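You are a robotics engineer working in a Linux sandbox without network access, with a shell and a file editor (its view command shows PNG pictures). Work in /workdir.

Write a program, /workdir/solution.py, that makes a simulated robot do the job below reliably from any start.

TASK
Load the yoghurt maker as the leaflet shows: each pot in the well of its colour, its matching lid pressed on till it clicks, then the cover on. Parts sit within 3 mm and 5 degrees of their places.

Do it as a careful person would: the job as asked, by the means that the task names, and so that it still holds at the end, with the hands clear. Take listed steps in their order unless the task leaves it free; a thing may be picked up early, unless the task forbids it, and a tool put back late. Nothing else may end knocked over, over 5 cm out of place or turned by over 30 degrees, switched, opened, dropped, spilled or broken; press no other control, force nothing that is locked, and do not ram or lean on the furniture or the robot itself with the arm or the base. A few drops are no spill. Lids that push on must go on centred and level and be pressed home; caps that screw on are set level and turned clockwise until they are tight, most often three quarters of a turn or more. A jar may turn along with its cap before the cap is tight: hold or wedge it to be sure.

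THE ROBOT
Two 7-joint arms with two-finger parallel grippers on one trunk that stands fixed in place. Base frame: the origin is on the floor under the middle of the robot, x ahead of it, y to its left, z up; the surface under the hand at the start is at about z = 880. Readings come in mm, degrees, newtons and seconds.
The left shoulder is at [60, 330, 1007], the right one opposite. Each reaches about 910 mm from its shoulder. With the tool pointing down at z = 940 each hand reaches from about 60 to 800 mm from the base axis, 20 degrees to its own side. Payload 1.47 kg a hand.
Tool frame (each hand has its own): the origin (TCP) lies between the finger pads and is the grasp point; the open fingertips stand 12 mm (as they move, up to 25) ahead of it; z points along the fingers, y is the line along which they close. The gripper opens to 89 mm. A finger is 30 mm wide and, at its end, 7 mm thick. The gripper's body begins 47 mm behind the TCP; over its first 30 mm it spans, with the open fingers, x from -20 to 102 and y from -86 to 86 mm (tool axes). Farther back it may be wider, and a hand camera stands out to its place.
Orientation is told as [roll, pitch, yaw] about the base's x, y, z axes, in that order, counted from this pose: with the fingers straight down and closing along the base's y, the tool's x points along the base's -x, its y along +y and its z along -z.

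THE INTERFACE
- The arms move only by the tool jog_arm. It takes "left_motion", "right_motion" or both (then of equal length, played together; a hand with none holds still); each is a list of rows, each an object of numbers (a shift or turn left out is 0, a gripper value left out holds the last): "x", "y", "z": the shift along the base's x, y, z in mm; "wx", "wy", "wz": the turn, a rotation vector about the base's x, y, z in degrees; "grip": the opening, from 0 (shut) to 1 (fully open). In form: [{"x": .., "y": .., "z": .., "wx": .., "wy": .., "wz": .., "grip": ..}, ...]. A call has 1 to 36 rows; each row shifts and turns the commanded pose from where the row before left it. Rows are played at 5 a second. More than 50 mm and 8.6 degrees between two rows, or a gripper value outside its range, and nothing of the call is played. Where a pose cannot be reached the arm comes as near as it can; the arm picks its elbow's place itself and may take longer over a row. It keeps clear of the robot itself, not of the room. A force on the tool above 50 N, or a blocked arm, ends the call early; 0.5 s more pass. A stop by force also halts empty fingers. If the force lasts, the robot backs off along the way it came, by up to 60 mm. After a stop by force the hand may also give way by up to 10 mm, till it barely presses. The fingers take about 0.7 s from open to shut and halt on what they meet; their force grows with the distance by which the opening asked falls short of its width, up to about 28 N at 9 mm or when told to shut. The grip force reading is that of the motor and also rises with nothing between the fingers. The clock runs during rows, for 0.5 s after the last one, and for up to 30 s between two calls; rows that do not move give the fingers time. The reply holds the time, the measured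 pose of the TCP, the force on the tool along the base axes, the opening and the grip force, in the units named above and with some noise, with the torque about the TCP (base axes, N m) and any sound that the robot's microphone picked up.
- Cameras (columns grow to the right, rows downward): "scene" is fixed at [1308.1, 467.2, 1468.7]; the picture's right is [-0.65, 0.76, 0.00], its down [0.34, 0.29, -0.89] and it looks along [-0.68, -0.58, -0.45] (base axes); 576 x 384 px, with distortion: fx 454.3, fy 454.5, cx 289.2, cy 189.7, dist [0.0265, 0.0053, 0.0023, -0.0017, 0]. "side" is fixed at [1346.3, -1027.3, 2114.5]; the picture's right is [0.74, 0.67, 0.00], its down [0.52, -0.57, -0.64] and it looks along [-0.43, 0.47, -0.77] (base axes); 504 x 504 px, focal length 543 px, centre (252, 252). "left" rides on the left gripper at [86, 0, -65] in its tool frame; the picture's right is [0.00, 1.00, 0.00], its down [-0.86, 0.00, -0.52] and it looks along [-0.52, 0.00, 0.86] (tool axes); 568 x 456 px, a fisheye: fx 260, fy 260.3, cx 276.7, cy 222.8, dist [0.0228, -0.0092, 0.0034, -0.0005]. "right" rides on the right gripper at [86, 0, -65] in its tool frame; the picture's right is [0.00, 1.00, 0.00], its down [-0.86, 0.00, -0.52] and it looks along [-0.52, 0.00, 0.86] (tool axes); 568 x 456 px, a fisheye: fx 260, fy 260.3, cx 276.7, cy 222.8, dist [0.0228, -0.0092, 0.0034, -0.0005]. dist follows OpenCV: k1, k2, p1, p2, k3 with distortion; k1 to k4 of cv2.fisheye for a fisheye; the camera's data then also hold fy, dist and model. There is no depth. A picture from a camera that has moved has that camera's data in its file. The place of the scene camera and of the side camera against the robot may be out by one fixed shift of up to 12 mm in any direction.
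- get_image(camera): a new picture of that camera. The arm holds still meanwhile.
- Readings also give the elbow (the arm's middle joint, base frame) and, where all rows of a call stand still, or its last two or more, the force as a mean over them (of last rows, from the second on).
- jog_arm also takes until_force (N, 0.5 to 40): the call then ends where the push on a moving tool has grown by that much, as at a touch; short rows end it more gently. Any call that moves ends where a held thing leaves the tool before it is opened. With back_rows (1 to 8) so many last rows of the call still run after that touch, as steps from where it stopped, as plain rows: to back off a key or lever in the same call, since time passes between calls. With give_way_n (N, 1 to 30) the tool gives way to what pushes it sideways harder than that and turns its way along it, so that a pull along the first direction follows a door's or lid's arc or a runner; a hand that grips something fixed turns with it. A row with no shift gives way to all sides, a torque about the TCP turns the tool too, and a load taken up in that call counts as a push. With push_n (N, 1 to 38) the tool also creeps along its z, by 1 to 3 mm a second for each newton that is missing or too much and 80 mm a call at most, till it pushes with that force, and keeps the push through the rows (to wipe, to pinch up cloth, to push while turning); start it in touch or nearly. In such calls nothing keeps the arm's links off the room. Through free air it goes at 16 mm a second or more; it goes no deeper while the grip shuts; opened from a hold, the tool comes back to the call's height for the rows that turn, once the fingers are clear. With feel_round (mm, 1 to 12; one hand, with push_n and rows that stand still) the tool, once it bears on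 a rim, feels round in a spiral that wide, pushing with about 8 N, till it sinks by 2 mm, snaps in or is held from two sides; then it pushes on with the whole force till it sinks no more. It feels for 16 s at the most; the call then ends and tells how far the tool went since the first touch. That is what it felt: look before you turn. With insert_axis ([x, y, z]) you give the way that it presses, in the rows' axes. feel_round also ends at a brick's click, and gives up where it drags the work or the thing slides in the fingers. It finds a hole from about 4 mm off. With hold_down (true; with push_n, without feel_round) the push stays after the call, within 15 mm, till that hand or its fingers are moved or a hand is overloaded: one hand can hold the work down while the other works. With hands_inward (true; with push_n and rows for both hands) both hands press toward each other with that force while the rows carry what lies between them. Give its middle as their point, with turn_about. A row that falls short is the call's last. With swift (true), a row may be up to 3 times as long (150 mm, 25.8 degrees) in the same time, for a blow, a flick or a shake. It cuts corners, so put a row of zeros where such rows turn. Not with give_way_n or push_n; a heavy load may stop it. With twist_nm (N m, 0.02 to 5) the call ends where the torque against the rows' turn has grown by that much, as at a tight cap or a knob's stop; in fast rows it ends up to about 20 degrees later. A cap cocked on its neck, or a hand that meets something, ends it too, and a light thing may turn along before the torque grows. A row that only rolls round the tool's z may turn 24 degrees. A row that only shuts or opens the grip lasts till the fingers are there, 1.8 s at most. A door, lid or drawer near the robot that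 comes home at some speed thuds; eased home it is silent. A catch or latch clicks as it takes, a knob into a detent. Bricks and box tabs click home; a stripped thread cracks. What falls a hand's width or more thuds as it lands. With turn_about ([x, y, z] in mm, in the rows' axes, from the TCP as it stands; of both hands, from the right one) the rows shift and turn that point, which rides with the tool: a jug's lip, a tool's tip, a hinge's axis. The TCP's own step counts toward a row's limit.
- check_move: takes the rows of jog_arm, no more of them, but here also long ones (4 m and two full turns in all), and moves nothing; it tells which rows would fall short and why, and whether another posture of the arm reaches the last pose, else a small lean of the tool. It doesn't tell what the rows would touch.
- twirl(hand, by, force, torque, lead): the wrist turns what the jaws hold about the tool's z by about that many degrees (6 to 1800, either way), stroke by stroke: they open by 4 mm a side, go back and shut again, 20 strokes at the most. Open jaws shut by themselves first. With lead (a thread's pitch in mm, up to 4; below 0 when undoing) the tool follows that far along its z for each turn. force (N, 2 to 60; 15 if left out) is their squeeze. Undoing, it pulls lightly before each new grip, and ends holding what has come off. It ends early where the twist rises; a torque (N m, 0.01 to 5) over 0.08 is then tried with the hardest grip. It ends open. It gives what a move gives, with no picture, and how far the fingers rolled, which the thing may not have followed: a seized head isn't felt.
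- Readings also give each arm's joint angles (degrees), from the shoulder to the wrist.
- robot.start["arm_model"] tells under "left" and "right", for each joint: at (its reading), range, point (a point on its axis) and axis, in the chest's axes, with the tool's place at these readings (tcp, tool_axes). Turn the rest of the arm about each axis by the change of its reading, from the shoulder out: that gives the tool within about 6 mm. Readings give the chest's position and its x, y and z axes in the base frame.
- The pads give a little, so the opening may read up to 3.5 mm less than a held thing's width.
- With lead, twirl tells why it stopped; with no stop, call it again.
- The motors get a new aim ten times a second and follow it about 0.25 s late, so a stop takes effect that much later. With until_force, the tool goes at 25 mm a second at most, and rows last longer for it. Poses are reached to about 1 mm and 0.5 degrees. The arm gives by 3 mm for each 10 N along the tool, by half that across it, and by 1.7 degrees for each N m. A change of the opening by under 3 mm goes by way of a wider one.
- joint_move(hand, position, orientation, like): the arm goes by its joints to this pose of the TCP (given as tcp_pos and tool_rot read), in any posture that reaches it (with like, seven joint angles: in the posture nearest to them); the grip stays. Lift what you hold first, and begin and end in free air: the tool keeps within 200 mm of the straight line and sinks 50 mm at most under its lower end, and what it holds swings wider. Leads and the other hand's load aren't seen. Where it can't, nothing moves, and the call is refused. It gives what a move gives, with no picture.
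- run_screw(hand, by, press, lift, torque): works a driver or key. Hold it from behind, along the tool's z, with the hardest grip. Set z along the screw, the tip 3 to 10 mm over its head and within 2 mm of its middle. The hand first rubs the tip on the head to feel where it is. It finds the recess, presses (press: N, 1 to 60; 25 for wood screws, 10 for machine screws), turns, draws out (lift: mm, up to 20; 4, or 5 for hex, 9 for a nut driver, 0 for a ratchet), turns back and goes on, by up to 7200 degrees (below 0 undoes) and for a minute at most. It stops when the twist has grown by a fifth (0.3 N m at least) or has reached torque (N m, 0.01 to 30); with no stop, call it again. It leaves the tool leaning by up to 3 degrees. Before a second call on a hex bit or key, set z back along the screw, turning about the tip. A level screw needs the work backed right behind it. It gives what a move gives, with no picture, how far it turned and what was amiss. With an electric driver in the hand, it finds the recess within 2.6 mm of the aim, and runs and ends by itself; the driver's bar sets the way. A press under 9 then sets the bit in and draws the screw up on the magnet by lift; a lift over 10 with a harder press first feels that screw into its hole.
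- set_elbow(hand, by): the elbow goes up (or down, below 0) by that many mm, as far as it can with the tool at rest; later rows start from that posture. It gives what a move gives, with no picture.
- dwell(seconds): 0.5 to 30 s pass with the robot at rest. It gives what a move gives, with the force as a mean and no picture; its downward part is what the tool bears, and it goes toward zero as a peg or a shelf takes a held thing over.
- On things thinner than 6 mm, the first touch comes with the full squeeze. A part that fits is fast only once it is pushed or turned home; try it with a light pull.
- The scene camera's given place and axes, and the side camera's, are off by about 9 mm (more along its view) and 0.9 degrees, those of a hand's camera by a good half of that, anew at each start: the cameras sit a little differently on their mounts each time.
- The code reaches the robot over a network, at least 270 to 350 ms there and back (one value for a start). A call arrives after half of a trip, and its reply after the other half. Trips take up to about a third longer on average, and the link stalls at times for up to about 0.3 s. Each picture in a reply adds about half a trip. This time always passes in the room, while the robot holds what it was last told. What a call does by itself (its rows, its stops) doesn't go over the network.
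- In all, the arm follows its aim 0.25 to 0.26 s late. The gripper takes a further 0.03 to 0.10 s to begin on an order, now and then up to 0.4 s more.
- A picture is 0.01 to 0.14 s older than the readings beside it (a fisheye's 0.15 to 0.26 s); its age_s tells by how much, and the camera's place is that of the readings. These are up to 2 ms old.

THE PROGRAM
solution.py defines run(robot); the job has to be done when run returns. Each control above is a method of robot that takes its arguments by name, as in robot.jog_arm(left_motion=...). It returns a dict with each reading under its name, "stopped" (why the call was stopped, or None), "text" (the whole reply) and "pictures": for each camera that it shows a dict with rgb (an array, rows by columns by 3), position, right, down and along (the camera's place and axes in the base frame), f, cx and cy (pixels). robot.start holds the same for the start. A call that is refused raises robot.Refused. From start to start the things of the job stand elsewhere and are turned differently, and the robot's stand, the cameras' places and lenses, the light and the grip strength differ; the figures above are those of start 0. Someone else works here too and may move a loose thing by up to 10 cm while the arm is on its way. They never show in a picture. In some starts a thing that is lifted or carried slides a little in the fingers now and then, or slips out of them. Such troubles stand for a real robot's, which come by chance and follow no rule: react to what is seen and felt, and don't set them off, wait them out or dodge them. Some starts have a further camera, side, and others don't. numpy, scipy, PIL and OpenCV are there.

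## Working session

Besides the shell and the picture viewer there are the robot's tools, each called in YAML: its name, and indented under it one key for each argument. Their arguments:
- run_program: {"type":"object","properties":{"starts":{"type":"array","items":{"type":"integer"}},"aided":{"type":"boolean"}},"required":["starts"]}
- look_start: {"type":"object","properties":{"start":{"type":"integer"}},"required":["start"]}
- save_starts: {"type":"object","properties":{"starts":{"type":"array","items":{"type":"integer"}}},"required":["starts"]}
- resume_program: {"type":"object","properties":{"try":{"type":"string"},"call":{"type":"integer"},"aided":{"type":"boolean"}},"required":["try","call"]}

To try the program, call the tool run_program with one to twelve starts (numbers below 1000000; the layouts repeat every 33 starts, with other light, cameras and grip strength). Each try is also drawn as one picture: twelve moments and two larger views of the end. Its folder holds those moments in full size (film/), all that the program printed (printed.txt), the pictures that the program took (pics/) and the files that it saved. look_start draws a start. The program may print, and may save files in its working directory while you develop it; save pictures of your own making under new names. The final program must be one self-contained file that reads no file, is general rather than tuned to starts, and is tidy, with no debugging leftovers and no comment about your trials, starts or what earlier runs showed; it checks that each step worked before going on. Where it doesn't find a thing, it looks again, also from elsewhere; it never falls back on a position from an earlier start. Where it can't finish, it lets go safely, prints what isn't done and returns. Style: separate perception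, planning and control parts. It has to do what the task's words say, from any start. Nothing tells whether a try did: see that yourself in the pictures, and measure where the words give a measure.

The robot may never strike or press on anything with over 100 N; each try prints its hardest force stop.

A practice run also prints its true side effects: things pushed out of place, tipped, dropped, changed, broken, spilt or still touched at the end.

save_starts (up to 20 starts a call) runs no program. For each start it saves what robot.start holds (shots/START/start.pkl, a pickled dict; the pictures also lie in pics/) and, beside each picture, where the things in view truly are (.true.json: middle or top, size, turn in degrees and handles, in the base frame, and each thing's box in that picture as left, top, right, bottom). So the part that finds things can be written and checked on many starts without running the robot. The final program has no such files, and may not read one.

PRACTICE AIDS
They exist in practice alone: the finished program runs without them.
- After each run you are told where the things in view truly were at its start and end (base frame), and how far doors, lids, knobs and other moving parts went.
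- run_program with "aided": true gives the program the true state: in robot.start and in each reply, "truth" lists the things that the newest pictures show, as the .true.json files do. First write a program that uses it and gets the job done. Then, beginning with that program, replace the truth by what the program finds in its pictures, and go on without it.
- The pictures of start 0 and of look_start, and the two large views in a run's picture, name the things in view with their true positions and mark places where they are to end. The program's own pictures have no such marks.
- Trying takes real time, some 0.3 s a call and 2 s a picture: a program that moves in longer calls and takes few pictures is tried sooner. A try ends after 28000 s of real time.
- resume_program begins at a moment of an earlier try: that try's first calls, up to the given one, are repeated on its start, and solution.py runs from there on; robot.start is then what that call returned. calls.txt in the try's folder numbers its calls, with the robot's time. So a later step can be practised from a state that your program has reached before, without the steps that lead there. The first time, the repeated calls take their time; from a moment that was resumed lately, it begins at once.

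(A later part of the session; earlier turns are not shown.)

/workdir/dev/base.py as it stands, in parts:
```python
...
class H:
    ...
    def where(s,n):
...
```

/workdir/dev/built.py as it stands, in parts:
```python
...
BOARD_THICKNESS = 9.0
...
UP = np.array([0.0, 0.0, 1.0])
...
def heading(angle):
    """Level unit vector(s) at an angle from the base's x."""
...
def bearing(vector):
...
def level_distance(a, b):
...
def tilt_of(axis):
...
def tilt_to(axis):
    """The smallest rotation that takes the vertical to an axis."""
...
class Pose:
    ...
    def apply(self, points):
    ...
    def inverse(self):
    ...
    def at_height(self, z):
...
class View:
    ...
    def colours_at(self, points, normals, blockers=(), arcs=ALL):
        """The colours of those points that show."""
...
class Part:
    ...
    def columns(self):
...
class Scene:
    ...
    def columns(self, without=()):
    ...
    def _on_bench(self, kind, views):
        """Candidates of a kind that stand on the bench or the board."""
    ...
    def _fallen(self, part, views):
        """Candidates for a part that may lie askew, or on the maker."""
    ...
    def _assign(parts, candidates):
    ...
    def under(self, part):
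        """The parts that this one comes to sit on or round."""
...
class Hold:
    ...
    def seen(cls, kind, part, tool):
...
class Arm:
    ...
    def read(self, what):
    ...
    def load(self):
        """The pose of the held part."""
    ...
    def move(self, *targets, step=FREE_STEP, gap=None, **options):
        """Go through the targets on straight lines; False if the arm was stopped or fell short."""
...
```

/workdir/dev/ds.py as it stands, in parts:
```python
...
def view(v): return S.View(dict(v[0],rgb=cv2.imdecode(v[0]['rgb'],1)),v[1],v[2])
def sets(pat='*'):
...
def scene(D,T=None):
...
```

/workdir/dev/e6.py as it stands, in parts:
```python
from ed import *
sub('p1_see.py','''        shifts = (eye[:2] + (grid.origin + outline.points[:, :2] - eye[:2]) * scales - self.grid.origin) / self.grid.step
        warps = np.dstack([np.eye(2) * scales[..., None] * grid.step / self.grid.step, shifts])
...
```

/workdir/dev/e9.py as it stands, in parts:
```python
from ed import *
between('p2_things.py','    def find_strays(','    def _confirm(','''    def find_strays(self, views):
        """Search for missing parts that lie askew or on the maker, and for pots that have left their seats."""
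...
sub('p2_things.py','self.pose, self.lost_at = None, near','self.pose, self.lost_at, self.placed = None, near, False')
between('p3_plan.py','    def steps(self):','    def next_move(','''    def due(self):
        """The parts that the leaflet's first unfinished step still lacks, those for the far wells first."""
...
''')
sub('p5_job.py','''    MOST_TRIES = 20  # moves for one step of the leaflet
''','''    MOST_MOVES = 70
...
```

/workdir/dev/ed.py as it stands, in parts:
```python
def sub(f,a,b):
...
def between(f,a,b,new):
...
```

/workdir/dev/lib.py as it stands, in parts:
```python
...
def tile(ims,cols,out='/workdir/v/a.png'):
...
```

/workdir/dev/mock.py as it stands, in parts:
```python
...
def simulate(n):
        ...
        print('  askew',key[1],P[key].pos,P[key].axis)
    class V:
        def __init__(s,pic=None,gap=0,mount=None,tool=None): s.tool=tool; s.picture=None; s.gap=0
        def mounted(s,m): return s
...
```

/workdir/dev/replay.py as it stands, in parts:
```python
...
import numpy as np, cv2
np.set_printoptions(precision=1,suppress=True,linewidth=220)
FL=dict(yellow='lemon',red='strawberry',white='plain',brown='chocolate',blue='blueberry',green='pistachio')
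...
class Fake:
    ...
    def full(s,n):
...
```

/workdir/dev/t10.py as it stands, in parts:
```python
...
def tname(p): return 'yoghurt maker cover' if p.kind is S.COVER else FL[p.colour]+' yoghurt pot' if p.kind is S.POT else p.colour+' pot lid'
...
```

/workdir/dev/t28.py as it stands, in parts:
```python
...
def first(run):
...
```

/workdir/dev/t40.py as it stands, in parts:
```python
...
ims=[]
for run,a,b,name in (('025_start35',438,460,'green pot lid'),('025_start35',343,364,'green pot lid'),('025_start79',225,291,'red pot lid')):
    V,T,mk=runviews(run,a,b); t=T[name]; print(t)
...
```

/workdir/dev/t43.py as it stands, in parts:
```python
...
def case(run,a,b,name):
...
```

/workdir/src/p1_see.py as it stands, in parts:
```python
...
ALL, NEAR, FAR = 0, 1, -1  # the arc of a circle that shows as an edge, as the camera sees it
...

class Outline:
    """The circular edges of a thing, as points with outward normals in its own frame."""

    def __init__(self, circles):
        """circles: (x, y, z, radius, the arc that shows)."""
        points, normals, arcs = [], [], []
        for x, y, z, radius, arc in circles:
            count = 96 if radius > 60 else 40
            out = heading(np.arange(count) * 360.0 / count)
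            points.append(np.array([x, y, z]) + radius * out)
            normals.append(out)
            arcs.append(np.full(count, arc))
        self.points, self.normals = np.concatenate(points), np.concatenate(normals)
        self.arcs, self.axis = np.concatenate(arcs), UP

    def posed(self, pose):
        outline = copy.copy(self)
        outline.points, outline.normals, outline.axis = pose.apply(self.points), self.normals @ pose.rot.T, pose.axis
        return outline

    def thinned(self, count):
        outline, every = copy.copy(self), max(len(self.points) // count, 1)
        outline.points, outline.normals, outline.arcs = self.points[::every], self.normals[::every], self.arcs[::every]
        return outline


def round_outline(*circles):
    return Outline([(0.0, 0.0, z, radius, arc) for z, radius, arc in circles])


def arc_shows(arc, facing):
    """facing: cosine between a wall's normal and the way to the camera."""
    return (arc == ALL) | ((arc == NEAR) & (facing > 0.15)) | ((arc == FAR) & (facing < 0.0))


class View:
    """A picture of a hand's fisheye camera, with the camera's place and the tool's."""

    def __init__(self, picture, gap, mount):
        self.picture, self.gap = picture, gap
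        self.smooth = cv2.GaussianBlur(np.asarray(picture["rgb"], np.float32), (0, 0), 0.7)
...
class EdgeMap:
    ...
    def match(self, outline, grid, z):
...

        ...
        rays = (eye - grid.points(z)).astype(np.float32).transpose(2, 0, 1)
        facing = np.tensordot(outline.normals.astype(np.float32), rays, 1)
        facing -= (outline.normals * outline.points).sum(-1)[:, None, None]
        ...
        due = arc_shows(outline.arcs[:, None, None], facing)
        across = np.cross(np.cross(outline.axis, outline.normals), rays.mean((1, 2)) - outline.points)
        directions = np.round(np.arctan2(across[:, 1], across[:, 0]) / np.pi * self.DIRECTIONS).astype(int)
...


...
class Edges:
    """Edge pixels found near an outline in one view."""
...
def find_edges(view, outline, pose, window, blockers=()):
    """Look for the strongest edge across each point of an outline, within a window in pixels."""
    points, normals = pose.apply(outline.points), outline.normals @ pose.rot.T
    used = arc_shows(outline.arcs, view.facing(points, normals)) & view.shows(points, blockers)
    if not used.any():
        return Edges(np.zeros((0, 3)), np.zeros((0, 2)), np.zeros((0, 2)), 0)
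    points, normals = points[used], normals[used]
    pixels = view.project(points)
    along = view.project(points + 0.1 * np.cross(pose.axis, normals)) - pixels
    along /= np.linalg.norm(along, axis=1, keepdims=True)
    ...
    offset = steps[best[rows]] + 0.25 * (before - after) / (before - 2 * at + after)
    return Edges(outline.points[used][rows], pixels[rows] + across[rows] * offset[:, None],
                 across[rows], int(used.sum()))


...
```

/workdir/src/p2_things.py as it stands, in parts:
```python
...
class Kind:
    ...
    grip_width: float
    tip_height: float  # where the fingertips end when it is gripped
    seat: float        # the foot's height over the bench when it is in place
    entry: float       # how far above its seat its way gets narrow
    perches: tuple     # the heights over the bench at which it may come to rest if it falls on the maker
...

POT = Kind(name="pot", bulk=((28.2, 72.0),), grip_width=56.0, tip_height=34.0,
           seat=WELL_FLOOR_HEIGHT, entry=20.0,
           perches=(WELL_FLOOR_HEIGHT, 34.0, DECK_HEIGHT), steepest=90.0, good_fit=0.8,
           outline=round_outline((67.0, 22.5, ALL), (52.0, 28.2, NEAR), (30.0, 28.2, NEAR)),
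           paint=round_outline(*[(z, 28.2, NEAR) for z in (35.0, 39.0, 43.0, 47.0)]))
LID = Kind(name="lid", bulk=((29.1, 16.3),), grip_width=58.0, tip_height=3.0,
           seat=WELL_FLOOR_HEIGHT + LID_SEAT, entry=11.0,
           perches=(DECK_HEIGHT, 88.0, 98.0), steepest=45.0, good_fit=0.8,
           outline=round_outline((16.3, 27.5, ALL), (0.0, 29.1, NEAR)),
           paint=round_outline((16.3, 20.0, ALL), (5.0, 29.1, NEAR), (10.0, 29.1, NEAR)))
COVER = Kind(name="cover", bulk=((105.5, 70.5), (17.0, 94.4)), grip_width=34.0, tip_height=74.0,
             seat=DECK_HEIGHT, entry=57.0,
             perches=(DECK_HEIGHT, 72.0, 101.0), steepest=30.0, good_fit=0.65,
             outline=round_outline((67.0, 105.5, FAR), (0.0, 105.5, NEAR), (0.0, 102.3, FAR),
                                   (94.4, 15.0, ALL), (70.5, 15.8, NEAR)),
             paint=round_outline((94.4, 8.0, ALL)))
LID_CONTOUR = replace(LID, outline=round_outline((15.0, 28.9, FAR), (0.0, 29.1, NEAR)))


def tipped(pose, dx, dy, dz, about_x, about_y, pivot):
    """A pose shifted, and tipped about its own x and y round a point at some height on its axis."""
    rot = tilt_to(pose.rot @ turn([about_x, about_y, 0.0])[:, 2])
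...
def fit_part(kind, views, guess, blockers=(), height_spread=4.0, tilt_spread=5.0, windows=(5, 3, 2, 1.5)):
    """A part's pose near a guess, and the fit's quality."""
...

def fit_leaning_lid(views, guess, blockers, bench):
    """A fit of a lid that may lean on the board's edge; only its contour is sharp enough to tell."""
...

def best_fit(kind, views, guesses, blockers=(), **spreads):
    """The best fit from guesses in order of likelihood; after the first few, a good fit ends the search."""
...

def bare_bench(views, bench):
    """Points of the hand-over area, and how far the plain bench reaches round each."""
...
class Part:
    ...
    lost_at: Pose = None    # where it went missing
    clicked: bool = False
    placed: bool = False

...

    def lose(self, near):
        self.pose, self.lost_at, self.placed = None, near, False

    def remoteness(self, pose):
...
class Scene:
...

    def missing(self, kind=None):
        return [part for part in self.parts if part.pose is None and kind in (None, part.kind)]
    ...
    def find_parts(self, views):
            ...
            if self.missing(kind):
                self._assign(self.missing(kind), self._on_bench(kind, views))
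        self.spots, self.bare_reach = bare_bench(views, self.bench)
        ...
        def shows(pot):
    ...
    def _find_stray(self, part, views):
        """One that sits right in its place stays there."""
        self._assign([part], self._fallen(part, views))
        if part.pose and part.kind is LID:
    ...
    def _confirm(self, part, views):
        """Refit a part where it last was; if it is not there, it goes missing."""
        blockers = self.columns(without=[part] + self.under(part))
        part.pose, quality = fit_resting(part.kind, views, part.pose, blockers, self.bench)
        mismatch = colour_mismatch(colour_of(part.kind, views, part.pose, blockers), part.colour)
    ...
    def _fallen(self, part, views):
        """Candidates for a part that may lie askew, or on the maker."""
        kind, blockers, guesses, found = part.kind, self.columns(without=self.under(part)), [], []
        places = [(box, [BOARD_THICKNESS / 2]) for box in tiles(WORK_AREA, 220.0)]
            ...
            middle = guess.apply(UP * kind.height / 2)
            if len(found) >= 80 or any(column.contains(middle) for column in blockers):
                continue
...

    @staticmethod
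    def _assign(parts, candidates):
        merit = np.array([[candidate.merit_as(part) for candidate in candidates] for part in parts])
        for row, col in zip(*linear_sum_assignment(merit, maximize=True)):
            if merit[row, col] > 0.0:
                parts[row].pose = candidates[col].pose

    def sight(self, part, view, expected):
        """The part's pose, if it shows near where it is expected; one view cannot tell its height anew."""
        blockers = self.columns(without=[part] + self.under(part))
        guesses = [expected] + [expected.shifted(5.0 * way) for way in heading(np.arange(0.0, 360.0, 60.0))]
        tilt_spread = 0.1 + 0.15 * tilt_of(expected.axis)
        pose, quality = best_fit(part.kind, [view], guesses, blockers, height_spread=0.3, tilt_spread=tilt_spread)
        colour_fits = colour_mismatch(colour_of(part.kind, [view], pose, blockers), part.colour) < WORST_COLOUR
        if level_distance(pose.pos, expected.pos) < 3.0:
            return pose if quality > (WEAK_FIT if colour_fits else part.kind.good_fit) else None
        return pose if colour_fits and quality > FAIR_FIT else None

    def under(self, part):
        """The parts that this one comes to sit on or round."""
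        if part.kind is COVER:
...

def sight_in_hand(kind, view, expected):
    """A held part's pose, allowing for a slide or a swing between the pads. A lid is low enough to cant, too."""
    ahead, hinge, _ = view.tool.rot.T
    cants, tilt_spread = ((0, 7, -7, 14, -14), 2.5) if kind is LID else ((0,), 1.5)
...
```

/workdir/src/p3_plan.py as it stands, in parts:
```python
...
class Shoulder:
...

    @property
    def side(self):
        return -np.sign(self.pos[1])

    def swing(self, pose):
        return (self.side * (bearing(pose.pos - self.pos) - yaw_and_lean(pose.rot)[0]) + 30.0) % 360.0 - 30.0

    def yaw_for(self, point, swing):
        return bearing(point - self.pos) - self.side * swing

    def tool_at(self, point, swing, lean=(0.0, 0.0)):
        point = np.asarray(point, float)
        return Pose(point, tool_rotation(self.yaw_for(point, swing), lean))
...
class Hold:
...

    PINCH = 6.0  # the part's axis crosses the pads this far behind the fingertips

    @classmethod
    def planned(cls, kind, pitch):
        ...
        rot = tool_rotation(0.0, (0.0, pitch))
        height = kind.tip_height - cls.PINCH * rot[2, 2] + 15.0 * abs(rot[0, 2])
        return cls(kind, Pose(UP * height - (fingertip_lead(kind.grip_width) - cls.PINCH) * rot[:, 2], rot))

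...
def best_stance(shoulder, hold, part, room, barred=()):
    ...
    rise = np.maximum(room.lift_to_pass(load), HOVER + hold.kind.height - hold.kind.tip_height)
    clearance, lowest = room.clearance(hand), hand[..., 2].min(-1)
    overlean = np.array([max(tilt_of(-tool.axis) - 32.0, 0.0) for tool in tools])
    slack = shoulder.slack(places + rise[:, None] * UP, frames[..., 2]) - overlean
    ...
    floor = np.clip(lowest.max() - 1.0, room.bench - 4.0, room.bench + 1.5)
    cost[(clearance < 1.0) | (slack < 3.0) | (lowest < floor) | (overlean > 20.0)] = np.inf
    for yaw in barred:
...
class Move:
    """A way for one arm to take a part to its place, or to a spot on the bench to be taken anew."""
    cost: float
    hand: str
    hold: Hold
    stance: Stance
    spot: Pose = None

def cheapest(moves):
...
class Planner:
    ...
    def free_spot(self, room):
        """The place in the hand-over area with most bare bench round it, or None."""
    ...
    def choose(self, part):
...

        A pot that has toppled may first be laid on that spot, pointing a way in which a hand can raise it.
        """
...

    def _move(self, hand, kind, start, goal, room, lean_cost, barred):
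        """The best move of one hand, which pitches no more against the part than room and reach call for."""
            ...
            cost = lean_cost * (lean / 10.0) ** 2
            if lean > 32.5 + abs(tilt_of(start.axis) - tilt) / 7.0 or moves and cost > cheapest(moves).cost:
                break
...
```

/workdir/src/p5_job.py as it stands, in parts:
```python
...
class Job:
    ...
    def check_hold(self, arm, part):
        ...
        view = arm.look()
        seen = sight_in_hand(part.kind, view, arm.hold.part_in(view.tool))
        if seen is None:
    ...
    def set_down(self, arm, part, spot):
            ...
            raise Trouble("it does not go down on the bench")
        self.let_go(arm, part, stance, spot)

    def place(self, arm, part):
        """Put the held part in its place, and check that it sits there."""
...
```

```bash
cd /workdir; cp -r src keep/src_025; cd dev; cat > e10.py <<'EOF'
from ed import *
between('p1_see.py','class Outline:','def arc_shows(','''class Outline:
    """The edges of a round thing, as points with outward normals and tangents in its own frame."""

    def __init__(self, circles, wall=(0.0, ())):
        """circles: (x, y, z, radius, the arc that shows); wall: its radius, and heights along it."""
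        points, normals, arcs = [], [], []
        for x, y, z, radius, arc in circles:
            count = 96 if radius > 60 else 40
            out = heading(np.arange(count) * 360.0 / count)
            points.append(np.array([x, y, z]) + radius * out)
            normals.append(out)
            arcs.append(np.full(count, arc))
        self.points, self.normals, self.arcs = map(np.concatenate, (points, normals, arcs))
        self.tangents, self.axis = np.cross(UP, self.normals), UP
        self.wall_radius, self.spine = wall[0], np.outer(wall[1], UP)

    def changed(self, **fields):
        outline = copy.copy(self)
        vars(outline).update(fields)
        return outline

    def posed(self, pose):
        return self.changed(points=pose.apply(self.points), spine=pose.apply(self.spine), axis=pose.axis,
                            normals=self.normals @ pose.rot.T, tangents=self.tangents @ pose.rot.T)

    def thinned(self, count):
        every = max(len(self.points) // count, 1)
        return self.changed(points=self.points[::every], normals=self.normals[::every],
                            tangents=self.tangents[::every], arcs=self.arcs[::every])

    def seen_from(self, eye):
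        """A toppled thing also shows by the two sides of its wall, and may turn its top away."""
        if tilt_of(self.axis) < 35.0:
            return self
        aside = np.cross(self.axis, eye - self.spine)
        distance = np.linalg.norm(aside, axis=1, keepdims=True)
        cosine = np.minimum(self.wall_radius / distance, 1.0)
        normals = np.concatenate([(cosine * np.cross(aside, self.axis) + side * np.sqrt(1 - cosine ** 2) * aside)
                                  / distance for side in (-1, 1)])
        turned_away = (self.arcs == ALL) & ((eye - self.points) @ self.axis < 0.0)
        return self.changed(points=np.r_[self.points, np.tile(self.spine, (2, 1)) + self.wall_radius * normals],
                            normals=np.r_[self.normals, normals],
                            tangents=np.r_[self.tangents, np.tile(self.axis, (len(normals), 1))],
                            arcs=np.r_[np.where(turned_away, NEAR, self.arcs), np.full(len(normals), ALL)])


def round_outline(*circles, wall=(0.0, ())):
    return Outline([(0.0, 0.0, z, radius, arc) for z, radius, arc in circles], wall)


''')
sub('p1_see.py','''        facing = np.tensordot(''','''        outline = outline.seen_from(rays.mean((1, 2)))
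        facing = np.tensordot(''')
sub('p1_see.py','np.cross(np.cross(outline.axis, outline.normals), rays','np.cross(outline.tangents, rays')
sub('p1_see.py','''    points, normals = pose.apply(outline.points), outline.normals @ pose.rot.T
    used = arc_shows(outline.arcs, view.facing(points, normals)) & view.shows(points, blockers)
''','''    seen = outline.posed(pose).seen_from(view.camera.pos)
    used = arc_shows(seen.arcs, view.facing(seen.points, seen.normals)) & view.shows(seen.points, blockers)
''')
sub('p1_see.py','''    points, normals = points[used], normals[used]
''','''    points = seen.points[used]
''')
sub('p1_see.py','0.1 * np.cross(pose.axis, normals))','0.1 * seen.tangents[used])')
sub('p1_see.py','Edges(outline.points[used][rows],','Edges(pose.inverse().apply(points[rows]),')
sub('p2_things.py','''(52.0, 28.2, NEAR), (30.0, 28.2, NEAR)),''','''(52.0, 28.2, NEAR), (30.0, 28.2, NEAR),
                                   wall=(28.0, np.arange(12.0, 53.0, 5.0))),''')
sub('p2_things.py','''steepest=45.0, good_fit=0.8,
           outline=round_outline((16.3, 27.5, ALL), (0.0, 29.1, NEAR)),''','''steepest=90.0, good_fit=0.8,
           outline=round_outline((16.3, 27.5, ALL), (0.0, 29.1, NEAR), wall=(29.0, (3.0, 7.5, 12.0))),''')
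between('p2_things.py','def fit_leaning_lid(','def best_fit(','''def fit_shifted(kind, views, guess, blockers):
    """A fit that keeps the height and the tilt of its guess."""
    return fit_part(kind, views, guess, blockers, height_spread=0.001, tilt_spread=0.001, windows=(3, 2, 1.5))


def fit_leaning_lid(views, guess, blockers, bench):
    """A fit of a lid that may lean on the board's edge; only its contour is sharp enough to tell."""
    fit = fit_part(LID_CONTOUR, views, guess, blockers)
    flat = Pose(fit[0].apply(UP * LID.height / 2)).at_height(bench + 5.0)
    steep = tipped(flat, 0.0, 0.0, 0.0, *15.0 * heading(bearing(fit[0].axis) + 90.0)[:2], LID.height / 2)
    pose, _ = max(fit, fit_part(LID_CONTOUR, views, steep, blockers), key=lambda fit: fit[1])
    return fit_shifted(LID, views, pose, blockers)


def fit_resting(kind, views, guess, blockers, bench):
    """A fit in several views; a part is taken to stand flat on the bench or the board unless it clearly does not."""
    if kind is LID and tilt_of(guess.axis) < 30.0:
        pose, quality = fit_leaning_lid(views, guess, blockers, bench)
    else:
        pose, quality = fit_part(kind, views, guess, blockers)
    level = bench + BOARD_THICKNESS * (pose.pos[2] > bench + BOARD_THICKNESS / 2)
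    flat = fit_shifted(kind, views, Pose(pose.at_height(level).pos), blockers)
    askew = tilt_of(pose.axis) > 5.5 or pose.pos[2] > level + 5.0
    return (pose, quality) if askew and quality > flat[1] + 0.05 else flat


''')
EOF
python3 e10.py; sed -i "s/np.set_printoptions(precision=1/np.set_printoptions(precision=2/" replay.py; python3 -c "
import numpy as np
np.set_printoptions(precision=3,suppress=True)
R=np.load('/tmp/lean.npy'); a=R[(R[:,2]<5)&(R[:,3]>5)]; b=R[R[:,2]>=5]; print(np.sort(a[:,8]),np.sort(b[:,8])[:12])"; OMP_NUM_THREADS=1 timeout 560 python3 t43.py
```

```text
[-0.11  -0.102 -0.033 -0.021 -0.016 -0.004  0.014  0.017  0.027  0.045
  0.047] [0.067 0.067 0.11  0.111 0.113 0.113 0.113 0.124 0.124 0.127 0.131 0.135]
('025_start71', 215, 282, 'white pot') 30 3 80 38
  rank 112 score 0.35 d 2 [ 0.68 -0.54  0.5 ] 519 0.3 -> q 0.66 d 0.3 tilt 60
  rank 177 score 0.32 d 9 [ 0.86 -0.45  0.25] 507 0.3 -> q 0.65 d 0.8 tilt 60
  rank 180 score 0.32 d 1 [ 0.81 -0.32  0.5 ] 540 0.3 -> q 0.67 d 0.4 tilt 59
  rank 184 score 0.32 d 6 [ 0.86 -0.45  0.25] 516 0.3 -> q 0.43 d 0.7 tilt 74
  rank 194 score 0.32 d 4 [ 0.95 -0.2   0.25] 509 0.3 -> q 0.30 d 5.6 tilt 80
  rank 230 score 0.31 d 5 [-0.91  0.32  0.25] 421 0.3 -> q 0.24 d 6.9 tilt 75
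  best q 0.67 d 0.4 tilt 59 [ 0.76 -0.4   0.51]
  best q 0.66 d 0.3 tilt 60 [ 0.76 -0.41  0.51]
  best q 0.65 d 0.8 tilt 60 [ 0.77 -0.41  0.5 ]
  best q 0.49 d 96.4 tilt 46 [-0.48  0.54  0.69]
('025_start35', 298, 364, 'brown pot') 30 5 80 37
  rank 16 score 0.34 d 2 [ 0.81 -0.32  0.5 ] 575 0.3 -> q 0.77 d 0.8 tilt 58
  rank 77 score 0.27 d 7 [ 0.64 -0.32  0.7 ] 582 0.4 -> q 0.54 d 3.5 tilt 51
  rank 106 score 0.26 d 2 [ 0.68 -0.54  0.5 ] 570 0.4 -> q 0.35 d 2.1 tilt 59
  rank 365 score 0.22 d 5 [ 0.71 -0.07  0.7 ] 553 0.5 -> q 0.31 d 4.1 tilt 48
  rank 375 score 0.22 d 5 [-0.59  0.64  0.5 ] 428 1.1 -> q 0.28 d 5.6 tilt 59
  rank 597 score 0.20 d 5 [ 0.87 -0.06  0.5 ] 582 0.6 -> q 0.32 d 2.6 tilt 60
  best q 0.77 d 0.8 tilt 58 [ 0.78 -0.33  0.53]
  best q 0.77 d 0.7 tilt 58 [ 0.78 -0.33  0.53]
  best q 0.74 d 1.0 tilt 59 [ 0.79 -0.33  0.51]
  best q 0.66 d 2.4 tilt 62 [ 0.82 -0.33  0.47]
('025_start76', 245, 311, 'red pot') 30 8 80 36
  rank 0 score 0.36 d 5 [ 0.68 -0.54  0.5 ] 462 0.2 -> q 0.79 d 0.6 tilt 52
  rank 1 score 0.32 d 4 [ 0.48 -0.52  0.7 ] 484 0.2 -> q 0.79 d 0.6 tilt 52
  rank 59 score 0.24 d 9 [-0.57  0.43  0.7 ] 118 2.2 -> q 0.21 d 7.1 tilt 41
  rank 66 score 0.24 d 4 [ 0.64 -0.32  0.7 ] 505 0.2 -> q 0.79 d 0.6 tilt 52
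  rank 79 score 0.23 d 7 [-0.85  0.19  0.5 ] 200 1.8 -> q 0.25 d 5.0 tilt 59
  rank 121 score 0.22 d 2 [-0.75  0.43  0.5 ] 131 2.7 -> q 0.27 d 3.2 tilt 54
  best q 0.81 d 0.7 tilt 52 [ 0.58 -0.54  0.61]
  best q 0.81 d 0.7 tilt 52 [ 0.58 -0.54  0.61]
  best q 0.81 d 0.8 tilt 53 [ 0.58 -0.54  0.61]
  best q 0.80 d 0.4 tilt 53 [ 0.58 -0.54  0.61]
```

```bash
cd /workdir/dev; cat > t44.py <<'EOF'
from ds import *
from t43 import case
FACE=S.round_outline(*[(16.3,r,S.ALL) for r in (6.,15.,20.,23.)]).points
def turned(p): return S.Pose(p.apply(S.UP*16.3),S.tilt_to(-p.axis))
def even(V,pose,bl):
    out=[]
    for side,z in ((1,16.3),(-1,0.)):
        P=pose.apply(FACE*[1,1,0]+[0,0,z]); o=[]
        for v in V:
            f=v.facing(pose.pos,side*pose.axis); c=v.colours_at(P,side*pose.axis,bl,S.NEAR)
            if len(c)>.7*len(P):
                b=c.sum(1); o.append((f,np.quantile(b,.1)/np.quantile(b,.9),np.linalg.norm(v.camera.pos-pose.pos)))
        out.append(np.array(o).reshape(-1,3))
    return out
def brief(o): return f'n {len(o)} med {np.median(o[:,1]):.2f} wmean {np.average(o[:,1],weights=o[:,0]/o[:,2]**2):.2f} range {o[:,1].min():.2f} {o[:,1].max():.2f}' if len(o) else '-'
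if __name__=='__main__':
  R=[]
  for run,D in sets():
    V=[view(v) for v in D['views']]; sc=scene(D)
    for p in sc.parts:
        if p.kind is S.LID and p.pose:
            bl=sc.columns(without=[p]); pose,q=S.fit_resting(S.LID,V,p.pose,bl,sc.bench); o=even(V,pose,bl)[0]; R.append((np.median(o[:,1]),run,p.colour,brief(o)))
            t=D['truth'][rp.tname(p)]['tilt']
            if abs(S.tilt_of(pose.axis)-t)>2.5: print('tilt',run,p,S.tilt_of(pose.axis),t)
  for r in sorted(R)[:5]: print(r[1:])
  for c in (('025_start35',438,458,'green lid'),('025_start35',568,639,'green lid'),('025_start71',215,282,'white lid'),('025_start79',225,291,'red lid')):
    V,sc,p,t=case(*c); sc._assign([p],sc._on_bench(S.LID,V)); how='bench'
    if p.pose is None: sc._assign([p],sc._fallen(p,V)); how='fallen'
    bl=sc.columns(without=[p]+sc.under(p))
    print(c,how,t['tilt'],round(S.tilt_of(p.pose.axis)),p.pose.axis,p.pose.apply([0,0,8.15])-t['centre'],S.fit_shifted(S.LID,V,p.pose,bl)[1],'\n    ',*map(brief,even(V,p.pose,bl)))
EOF
OMP_NUM_THREADS=1 timeout 560 python3 t44.py
```

```text
tilt 007_start19 white lid 1.7075472925031877e-06 3
tilt 024_start64 green lid 7.88925207351829 11
('007_start27', 'blue', 'n 11 med 0.86 wmean 0.84 range 0.72 0.92')
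('025_start76', 'green', 'n 9 med 0.89 wmean 0.89 range 0.79 0.93')
('024_start76', 'green', 'n 9 med 0.89 wmean 0.89 range 0.80 0.92')
('007_start12', 'brown', 'n 12 med 0.89 wmean 0.89 range 0.76 0.98')
('024_start56', 'brown', 'n 11 med 0.89 wmean 0.87 range 0.74 0.98')
('025_start35', 438, 458, 'green lid') bench 180 10 [-0.18  0.01  0.98] [-0.04  0.99 -1.75] 0.8257261410788381 
     n 4 med 0.42 wmean 0.41 range 0.33 0.45 -
('025_start35', 568, 639, 'green lid') fallen 180 4 [-0.06  0.04  1.  ] [-0.42  1.2   2.94] 0.7757142857142857 
     n 12 med 0.34 wmean 0.35 range 0.18 0.55 -
('025_start71', 215, 282, 'white lid') fallen 180 4 [-0.03  0.07  1.  ] [0.17 1.65 3.06] 0.8096590909090909 
     n 8 med 0.52 wmean 0.51 range 0.39 0.63 -
('025_start79', 225, 291, 'red lid') fallen 90 90 [-0.74  0.68  0.01] [ 0.15 -0.39 -0.87] 0.8402922755741128 
     n 9 med 0.47 wmean 0.48 range 0.37 0.57 -
```

```bash
cd /workdir/dev; cat > t45.py <<'EOF'
from ds import *
from t43 import case
from dataclasses import replace
A,N,F=S.ALL,S.NEAR,S.FAR
def K(*c): return replace(S.LID,outline=S.round_outline(*c,wall=(29.,(3,7.5,12))))
VAR={'lid':S.LID}
for ri in (24.5,25.5,26.5): VAR[f'in{ri}']=K((16.3,29.1,F),(16.3,ri,A),(1.3,28.9,N)); VAR[f'all{ri}']=K((16.3,29.1,A),(16.3,ri,A),(1.3,28.9,N))
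for c,ax in ((('025_start35',438,458,'green lid'),S.UP),(('025_start35',464,485,'green lid'),S.UP),(('025_start35',568,639,'green lid'),S.UP),(('025_start71',215,282,'white lid'),S.UP),(('025_start79',225,291,'red lid'),np.array([-.737,.676,0]))):
    V,sc,p,t=case(*c); bl=sc.columns(without=[p]+sc.under(p)); g=S.Pose(t['centre']-8.15*ax+[1.5,1,0],S.tilt_to(ax)); row=''
    for k,kind in VAR.items():
        f,q=S.fit_part(kind,V,g,bl); e=f.apply([0,0,8.15])-t['centre']; row+=f'|{k} {q:.2f} {S.tilt_of(f.axis):.0f} {np.hypot(*e[:2]):.1f} {e[2]:.1f}'
    print(row)
D=next(sets('025_start35'))[1]
for L in D['looks']:
    if L['part']=='green lid' and L['n'] in (460,487,492,494,543,548,641,646):
        v=view(L['view']); t=L['truth']['green pot lid']; g=S.Pose(t['centre']-7*S.UP+[1.5,1,0]); row=L['what']
        for k,kind in VAR.items():
            f,q=S.fit_part(kind,[v],g,height_spread=1,tilt_spread=1.5,windows=(7,4,2,1.5)); e=f.apply([0,0,8.15])-t['centre']; row+=f'|{q:.2f} {S.tilt_of(f.axis):.0f} {np.hypot(*e[:2]):.1f} {e[2]:.1f}'
        print(row)
EOF
OMP_NUM_THREADS=1 timeout 560 python3 t45.py
```

```text
|lid 0.89 7 0.9 -0.9|in24.5 0.55 6 2.3 -1.2|all24.5 0.57 6 2.3 -0.4|in25.5 0.77 2 1.3 1.8|all25.5 0.74 1 1.2 1.4|in26.5 0.75 6 1.2 0.0|all26.5 0.69 2 1.2 0.4
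|lid 0.86 7 1.1 -1.3|in24.5 0.55 7 2.5 -1.9|all24.5 0.55 7 2.5 -1.2|in25.5 0.75 2 1.6 1.3|all25.5 0.72 1 1.6 0.8|in26.5 0.76 5 1.4 -0.5|all26.5 0.70 3 1.3 -0.1
|lid 0.76 4 1.6 2.3|in24.5 0.68 1 0.9 1.0|all24.5 0.70 1 0.8 1.1|in25.5 0.84 1 0.6 0.9|all25.5 0.84 1 0.6 1.0|in26.5 0.78 2 0.6 1.0|all26.5 0.81 1 0.7 1.3
|lid 0.81 4 1.4 2.7|in24.5 0.82 1 0.4 1.6|all24.5 0.85 1 0.3 1.3|in25.5 0.74 1 0.5 1.7|all25.5 0.78 1 0.4 1.5|in26.5 0.67 6 2.0 2.8|all26.5 0.70 2 0.6 1.9
|lid 0.84 90 0.5 -1.2|in24.5 0.64 88 0.5 1.5|all24.5 0.61 89 0.5 1.5|in25.5 0.69 88 0.2 0.9|all25.5 0.66 89 0.3 1.0|in26.5 0.71 89 0.3 0.4|all26.5 0.74 89 0.2 0.1
sight|0.87 1 1.8 -0.5|0.54 2 0.6 1.8|0.51 1 0.9 2.0|0.71 2 0.9 1.1|0.68 0 0.8 1.7|0.82 0 0.9 0.5|0.87 0 0.9 0.5
sight|0.87 2 1.4 -0.4|0.53 3 0.7 1.8|0.49 1 0.7 2.0|0.58 1 0.5 1.3|0.73 0 0.8 1.7|0.87 0 0.9 0.4|0.88 0 0.9 0.4
hand|0.95 0 2.5 -0.3|0.56 1 0.9 1.7|0.65 1 1.0 1.9|0.87 2 1.0 0.5|0.79 0 0.9 1.4|0.86 0 0.9 0.9|0.86 0 0.9 1.0
hand|0.80 0 1.3 0.5|0.49 1 0.4 1.1|0.56 0 1.0 1.5|0.80 2 0.4 1.2|0.68 2 0.4 1.2|0.78 0 1.0 1.6|0.80 0 1.0 1.6
sight|0.77 1 1.2 1.1|0.54 2 1.1 1.6|0.49 2 1.3 1.8|0.75 1 0.4 1.0|0.72 0 0.3 0.8|0.96 1 0.4 0.6|0.95 1 0.3 0.6
hand|0.62 2 1.4 2.7|0.54 2 2.0 2.1|0.46 2 2.0 2.1|0.75 1 0.8 1.3|0.71 1 0.8 1.3|0.78 0 0.1 0.8|0.83 0 0.1 0.8
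sight|0.65 0 0.8 1.8|0.58 2 1.3 1.1|0.63 0 0.6 0.6|0.82 1 0.6 0.4|0.75 0 0.6 0.7|0.88 0 0.6 0.6|0.90 0 0.7 0.6
hand|0.75 2 0.6 0.3|0.55 3 1.9 2.0|0.64 1 1.0 1.4|0.85 1 0.5 0.6|0.74 1 0.4 0.6|0.81 1 0.9 1.4|0.84 1 0.9 1.4
```

```bash
cd /workdir/dev; cat > e11.py <<'EOF'
from ed import *
P='p2_things.py'
sub(P,'''    tip_height: float  # where the fingertips end when it is gripped
''','''    tip_height: float  # where the fingertips end when it is gripped
    pinch: float       # its axis crosses the pads of a pitched hand this far behind the fingertips
''')
sub(P,'tip_height=34.0,','tip_height=34.0, pinch=6.0,')
sub(P,'tip_height=3.0,','tip_height=3.0, pinch=12.0,')
sub(P,'tip_height=74.0,','tip_height=74.0, pinch=6.0,')
sub(P,'''                                   wall=(28.0''','''                                 wall=(28.0''')
sub(P,'''(0.0, 29.1, NEAR)))

''','''(0.0, 29.1, NEAR)))
UPTURNED_LID = replace(LID, outline=round_outline((16.3, 29.1, ALL), (16.3, 26.1, ALL), (1.3, 28.9, NEAR)))
LID_FACE = round_outline(*[(0.0, radius, ALL) for radius in (6.0, 15.0, 20.0, 23.0)]).points

''')
sub(P,'''def bare_bench(''','''def hollow_side_up(views, pose, blockers):
    """Whether a lid at this pose is the wrong way up: its closed face is evenly bright, its hollow one is not."""
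    votes = 0.0
    for view, (side, z) in product(views, ((1, LID.height), (-1, 0.0))):
        brightness = view.colours_at(pose.apply(LID_FACE + UP * z), side * pose.axis, blockers, NEAR).sum(-1)
        if len(brightness) > 0.7 * len(LID_FACE):
            dark, bright = np.quantile(brightness, (0.1, 0.9))
            votes += side * np.sign(0.7 * bright - dark)
    return votes > 0.0


def turned_round(pose):
    """The pose of a lid on its edge that fills the same room, but faces the other way."""
    return Pose(pose.apply(UP * LID.height), tilt_to(-pose.axis))


def bare_bench(''')
sub(P,'''    clicked: bool = False
''','''    upturned: bool = False  # a lid with its hollow side up; its pose then counts from its closed side
    clicked: bool = False
''')
sub(P,'''    def lose(self, near):
        self.pose, self.lost_at, self.placed = None, near, False
''','''    @property
    def looks(self):
        return UPTURNED_LID if self.upturned else self.kind

    def lose(self, near):
        self.pose, self.lost_at, self.placed, self.upturned = None, near, False, False

    def settle(self):
        """A lid that stands on its edge no longer counts as upturned."""
        if self.upturned and tilt_of(self.pose.axis) > 75.0:
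            self.pose, self.upturned = turned_round(self.pose), False
''')
sub(P,'''    def missing(self, kind=None):''','''    def blockers(self, part):
        """What may hide a part: all but the parts that it comes to sit on or round."""
        under = [other for other in self.parts if other.placed and part.colour in ("", other.colour)]
        return self.columns(without=[part] + under)

    def missing(self, kind=None):''')
between(P,'''
    def under(self, part):''','''

def sight_in_hand''','')
sub(P,'''        blockers = self.columns(without=[part] + self.under(part))
        part.pose, quality = fit_resting(part.kind,''','''        blockers = self.blockers(part)
        part.pose, quality = fit_resting(part.looks,''')
sub(P,'''        blockers = self.columns(without=[part] + self.under(part))
''','''        blockers = self.blockers(part)
''')
sub(P,'self.columns(without=self.under(part))','self.blockers(part)')
sub(P,'len(found) >= 80','len(found) >= 160')
sub(P,'self._on_bench(kind, views))','self._on_bench(kind, views), views)')
sub(P,'self._fallen(part, views))','self._fallen(part, views), views)')
sub(P,'''    @staticmethod
    def _assign(parts, candidates):
''','''    def _assign(self, parts, candidates, views):
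''')
sub(P,'''                parts[row].pose = candidates[col].pose
''','''                parts[row].pose = candidates[col].pose
                if parts[row].kind is LID and parts[row].lost_at:
                    self._tell_way_up(parts[row], views)

    def _tell_way_up(self, lid, views):
        """A lid that fell may have landed either way up."""
        lid.upturned = hollow_side_up(views, lid.pose, self.blockers(lid))
        if lid.upturned:
            lid.settle()
            lid.pose, _ = fit_resting(lid.looks, views, lid.pose, self.blockers(lid), self.bench)
''')
sub(P,'''        tilt_spread = 0.1 + 0.15 * tilt_of(expected.axis)
        pose, quality = best_fit(part.kind,''','''        tilt_spread = min(0.1 + 0.15 * tilt_of(expected.axis), 5.0)
        pose, quality = best_fit(part.looks,''')
P='p3_plan.py'
sub(P,'''    PINCH = 6.0  # the part's axis crosses the pads this far behind the fingertips

''','')
sub(P,'cls.PINCH * rot','kind.pinch * rot'); sub(P,'cls.PINCH)','kind.pinch)')
sub(P,'''    clearance, lowest = room.clearance(hand), hand[..., 2].min(-1)
''','''    body = hold.points(False)[:, 2] < -45.0
    clearance, lowest = np.minimum(room.clearance(hand), hand[:, body, 2].min(-1) - room.bench), hand[..., 2].min(-1)
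''')
sub(P,'(overlean > 20.0)','(overlean > 25.0)')
between(P,'''        A pot that has toppled may first''','''    def _move(''','''        A part that has toppled may first be laid on that spot, pointing a way in which a hand can raise it.
        An upturned lid is stood on its edge there, and then laid over to the other side.
        """
        kind, here, goal, room = part.kind, part.pose, self.scene.goal(part), self.room(without=[part])

        def best_move(start, end):
            barred, lean_cost = self.failed_yaws[part] if start is here else (), 1.0 if end is goal else 0.3
            return cheapest(self._move(hand, kind, start, end, room, lean_cost, barred) for hand in self.shoulders)

        def first_of(*legs):
            """The move for the first of these legs (start, end), with the cost of them all."""
            first, *later = (best_move(*leg) for leg in legs)
            return replace(first, spot=legs[0][1], cost=first.cost + sum(move.cost + 1.0 for move in later))

        direct = Move(np.inf) if part.upturned else best_move(here, goal)
        spot = self.free_spot(room) if direct.cost > self.EASY and kind is not COVER else None
        if spot is None:
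            return direct
        ways = heading(np.arange(0.0, 360.0, 90.0)) if part.upturned or tilt_of(here.axis) > 45.0 else []
        laid = [Pose(spot.pos + UP * kind.radius - way * kind.height / 2, tilt_to(way)) for way in ways]
        if part.upturned:
            plans = [(*legs, (turned_round(pose), spot)) for pose in laid
                     for legs in ([(here, pose)], [(here, spot), (spot, pose)])]
        else:
            plans = [((here, spot), (spot, goal))] + [((here, pose), (pose, spot), (spot, goal)) for pose in laid]
        return cheapest([direct] + [first_of(*legs) for legs in plans])

''')
sub(P,'''    hand: str
    hold: Hold
    stance: Stance
''','''    hand: str = ""
    hold: Hold = None
    stance: Stance = None
''')
sub(P,'abs(tilt_of(start.axis) - tilt) / 7.0','abs(tilt_of(start.axis) - tilt) / 4.0')
P='p5_job.py'
sub(P,'sight_in_hand(part.kind,','sight_in_hand(part.looks,')
sub(P,'''        self.let_go(arm, part, stance, spot)
''','''        self.let_go(arm, part, stance, spot)
        part.settle()
''')
EOF
python3 e11.py; sed -n 58,100p mock.py
```

```text
    S.search_maker=lambda *a:mk; S.calibrate=lambda *a:(np.zeros(6),mk,1.); S.well_colours=lambda *a:{k:w-c for k,w in wells.items()}
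    def find(sc,views):
        for p in sc.parts:
            if p.pose is None: p.pose=P[p.kind,p.colour or None]
        sc.spots=S.Grid(S.HANDOVER_AREA,10).points(880).reshape(-1,3); b=T.get('board'); sc.bare_reach=np.clip(np.min([p.pose.pos[0] for p in sc.parts if p.pose.pos[2]>885]+[600])-50-sc.spots[:,0],0,100)
    S.Scene.find_parts=find; S.Scene.find_maker=S.Scene.track_maker=lambda *a,**k:True
    S.Scene.sight=lambda sc,part,v,e:e; S.print=lambda *a:None; S.sight_in_hand=lambda k,v,e:e
    def choose(pl,part,*a):
        m=CH(pl,part,*a); M.part=part; pit=round(S.yaw_and_lean(m.hold.tool.rot)[1][1])
        if m.spot or pit or m.cost>3 or m.hand=='left': out.append(f"{part.kind.name[0]}{part.colour[:3]}{'>' if m.spot else ':'}{m.hand[0]}{pit or ''}({m.cost:.1f})")
        return m
    S.Planner.choose=choose
    job=M.job=S.Job(M)
    try: job.run(); res='done'
    except (S.GiveUp,S.Trouble) as e: res='FAIL '+str(e)
    print(n,res,M.calls,'calls',M.elb,'elbow',M.rows,'rows',' '.join(f'{k}={v[0]}{"/"+v[1] if v[1] else ""}@{v[2]}' for k,v in M.worst.items()),*(out if os.environ.get('V') else []),flush=True)
CH=S.Planner.choose
if __name__=='__main__':
    for n in map(int,sys.argv[1:]): simulate(n)
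```

```bash
cd /workdir/dev; python3 - <<'EOF'
f='mock.py'; s=open(f).read()
s=s.replace("    class V:\n","""    flip=os.environ.get('FLIP')
    if flip:
        rng=np.random.default_rng(n); key=(S.LID,'yellow'); way=S.heading(rng.uniform(0,360)); others=[(p.pos,k[0].radius) for k,p in P.items() if k!=key and k[0] is not S.POT]+[(c,112)]
        while True:
            f=rng.uniform(.2,.9); mid=P[key].pos*f+c*(1-f)+np.r_[rng.uniform(-100,100,2),0]
            if all(S.level_distance(mid,p)>r+35 for p,r in others): break
        mid[2]=880; P[key]=S.Pose(mid) if flip=='flat' else S.Pose(mid+29.1*S.UP-8*way,S.tilt_to(way)); print('  lid',mid,S.level_distance(mid,c))
    class V:
""",1)
s=s.replace("if p.pose is None: p.pose=P[p.kind,p.colour or None]","if p.pose is None: p.pose=P[p.kind,p.colour or None]; p.upturned=flip=='flat' and str(p)=='yellow lid'")
s=s.replace("M.part=part; pit=","M.part=part\n        if not m.hold: return m\n        pit=")
s=s.replace("        if m.spot or pit or m.cost>3 or m.hand=='left':","        if (m.spot or pit or m.cost>3 or m.hand=='left') and (not flip or str(part)=='yellow lid'):")
open(f,'w').write(s)
EOF
export OMP_NUM_THREADS=1; (time V=1 FLIP=flat timeout 500 python3 mock.py 0 1 2 3 4 5 6 7 > /tmp/m1 2>&1) 2>&1 | grep real & sleep 2; V=1 FLIP=edge timeout 500 python3 mock.py 8 9 10 11 12 13 14 15 > /tmp/m2 2>&1; wait; cat /tmp/m1 /tmp/m2
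```

```text
real	3m54.012s
  lid [691.63 -18.84 880.  ] 186.13137003701206
0 done 273 calls 26 elbow 1822 rows joint=19/lJ7@162 miss=0@273 elbow z=1157@226 thing=18/citrus press@189 travel=10/cover@268 lyel>l52(17.2) lyel>l-36(9.9)
  lid [539.37  17.14 880.  ] 264.87256705895084
1 done 258 calls 22 elbow 1748 rows joint=15/lJ4@165 miss=0@258 elbow z=1162@147 travel=10/cover@253 lyel>r52(17.0) lyel>l-36(9.9)
  lid [ 593.47 -139.04  880.  ] 157.6028488024716
2 done 227 calls 14 elbow 1565 rows joint=6/lJ7@159 miss=0@227 elbow z=1148@149 travel=10/cover@222 lyel>l52(17.1) lyel>l-36(9.7)
  lid [653.04 -80.56 880.  ] 249.48929536552336
3 done 239 calls 15 elbow 1671 rows joint=18/rJ7@4 miss=0@239 elbow z=1154@148 travel=10/cover@234 lyel>l52(17.0) lyel>r-36(10.0) lyel:r-4(0.7)
  lid [706.34 -68.39 880.  ] 148.74951356950825
4 done 266 calls 21 elbow 1763 rows joint=16/rJ7@171 miss=0@266 elbow z=1165@231 travel=10/cover@261 lyel>r8(19.9) lyel>r52(16.9) lyel>r-36(9.6)
  lid [684.58  48.82 880.  ] 267.5351727154457
5 done 244 calls 21 elbow 1595 rows joint=23/rJ7@11 miss=0@244 elbow z=1161@208 travel=10/cover@239 lyel>l52(17.2) lyel>r-36(9.8)
  lid [636.55 -31.49 880.  ] 195.26738608879745
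6 done 242 calls 19 elbow 1612 rows joint=22/rJ7@200 miss=0@242 elbow z=1164@187 travel=10/cover@237 lyel>l52(17.1) lyel>r-36(9.8)
  lid [478.19 -96.37 880.  ] 154.41267477828077
Traceback (most recent call last):
  File "/workdir/dev/mock.py", line 85, in <module>
    for n in map(int,sys.argv[1:]): simulate(n)
                                    ~~~~~~~~^^^
  File "/workdir/dev/mock.py", line 80, in simulate
    try: job.run(); res='done'
         ~~~~~~~^^
  File "/workdir/dev/built.py", line 1430, in run
    self.survey()
    ~~~~~~~~~~~^^
  File "/workdir/dev/built.py", line 1528, in survey
    if not self.scene.missing() and not self.scene.unseated(views):
                                        ~~~~~~~~~~~~~~~~~~~^^^^^^^
  File "/workdir/dev/built.py", line 867, in unseated
    return [part for part in self.parts if part.kind is POT and part.placed and not (hidden(part) or shows(part))]
                                                                                                     ~~~~~^^^^^^
  File "/workdir/dev/built.py", line 864, in shows
    pose, quality = fit_part(POT, views, pot.pose, self.columns(without=[pot]))
                    ~~~~~~~~^^^^^^^^^^^^^^^^^^^^^^^^^^^^^^^^^^^^^^^^^^^^^^^^^^^
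  File "/workdir/dev/built.py", line 607, in fit_part
    values, quality = fit_outline(kind.outline, model, spread, windows, blockers)
                      ~~~~~~~~~~~^^^^^^^^^^^^^^^^^^^^^^^^^^^^^^^^^^^^^^^^^^^^^^^^
  File "/workdir/dev/built.py", line 443, in fit_outline
    found = [find_edges(view, outline, pose, window, blockers) for view, pose in model(values)]
             ~~~~~~~~~~^^^^^^^^^^^^^^^^^^^^^^^^^^^^^^^^^^^^^^^
  File "/workdir/dev/built.py", line 407, in find_edges
    seen = outline.posed(pose).seen_from(view.camera.pos)
                                         ^^^^^^^^^^^
AttributeError: 'V' object has no attribute 'camera'
  lid [653.76  26.83 880.  ] 260.8751227458867
8 done 250 calls 25 elbow 1656 rows joint=21/rJ7@76 miss=0@250 elbow z=1193@114 travel=10/cover@245 lyel>l-36(10.1)
  lid [327.91 -67.26 880.  ] 323.9397008672356
9 done 188 calls 17 elbow 1226 rows joint=22/rJ7@11 miss=0@188 elbow z=1166@29 travel=10/cover@183 lyel:r-36(17.3)
  lid [726.24  41.44 880.  ] 224.47569890618362
Traceback (most recent call last):
  File "/workdir/dev/mock.py", line 85, in <module>
    for n in map(int,sys.argv[1:]): simulate(n)
                                    ~~~~~~~~^^^
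  File "/workdir/dev/mock.py", line 80, in simulate
    try: job.run(); res='done'
         ~~~~~~~^^
  File "/workdir/dev/built.py", line 1430, in run
    self.survey()
    ~~~~~~~~~~~^^
  File "/workdir/dev/built.py", line 1528, in survey
    if not self.scene.missing() and not self.scene.unseated(views):
                                        ~~~~~~~~~~~~~~~~~~~^^^^^^^
  File "/workdir/dev/built.py", line 867, in unseated
    return [part for part in self.parts if part.kind is POT and part.placed and not (hidden(part) or shows(part))]
                                                                                                     ~~~~~^^^^^^
  File "/workdir/dev/built.py", line 864, in shows
    pose, quality = fit_part(POT, views, pot.pose, self.columns(without=[pot]))
                    ~~~~~~~~^^^^^^^^^^^^^^^^^^^^^^^^^^^^^^^^^^^^^^^^^^^^^^^^^^^
  File "/workdir/dev/built.py", line 607, in fit_part
    values, quality = fit_outline(kind.outline, model, spread, windows, blockers)
                      ~~~~~~~~~~~^^^^^^^^^^^^^^^^^^^^^^^^^^^^^^^^^^^^^^^^^^^^^^^^
  File "/workdir/dev/built.py", line 443, in fit_outline
    found = [find_edges(view, outline, pose, window, blockers) for view, pose in model(values)]
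             ~~~~~~~~~~^^^^^^^^^^^^^^^^^^^^^^^^^^^^^^^^^^^^^^^
  File "/workdir/dev/built.py", line 407, in find_edges
    seen = outline.posed(pose).seen_from(view.camera.pos)
                                         ^^^^^^^^^^^
AttributeError: 'V' object has no attribute 'camera'
```

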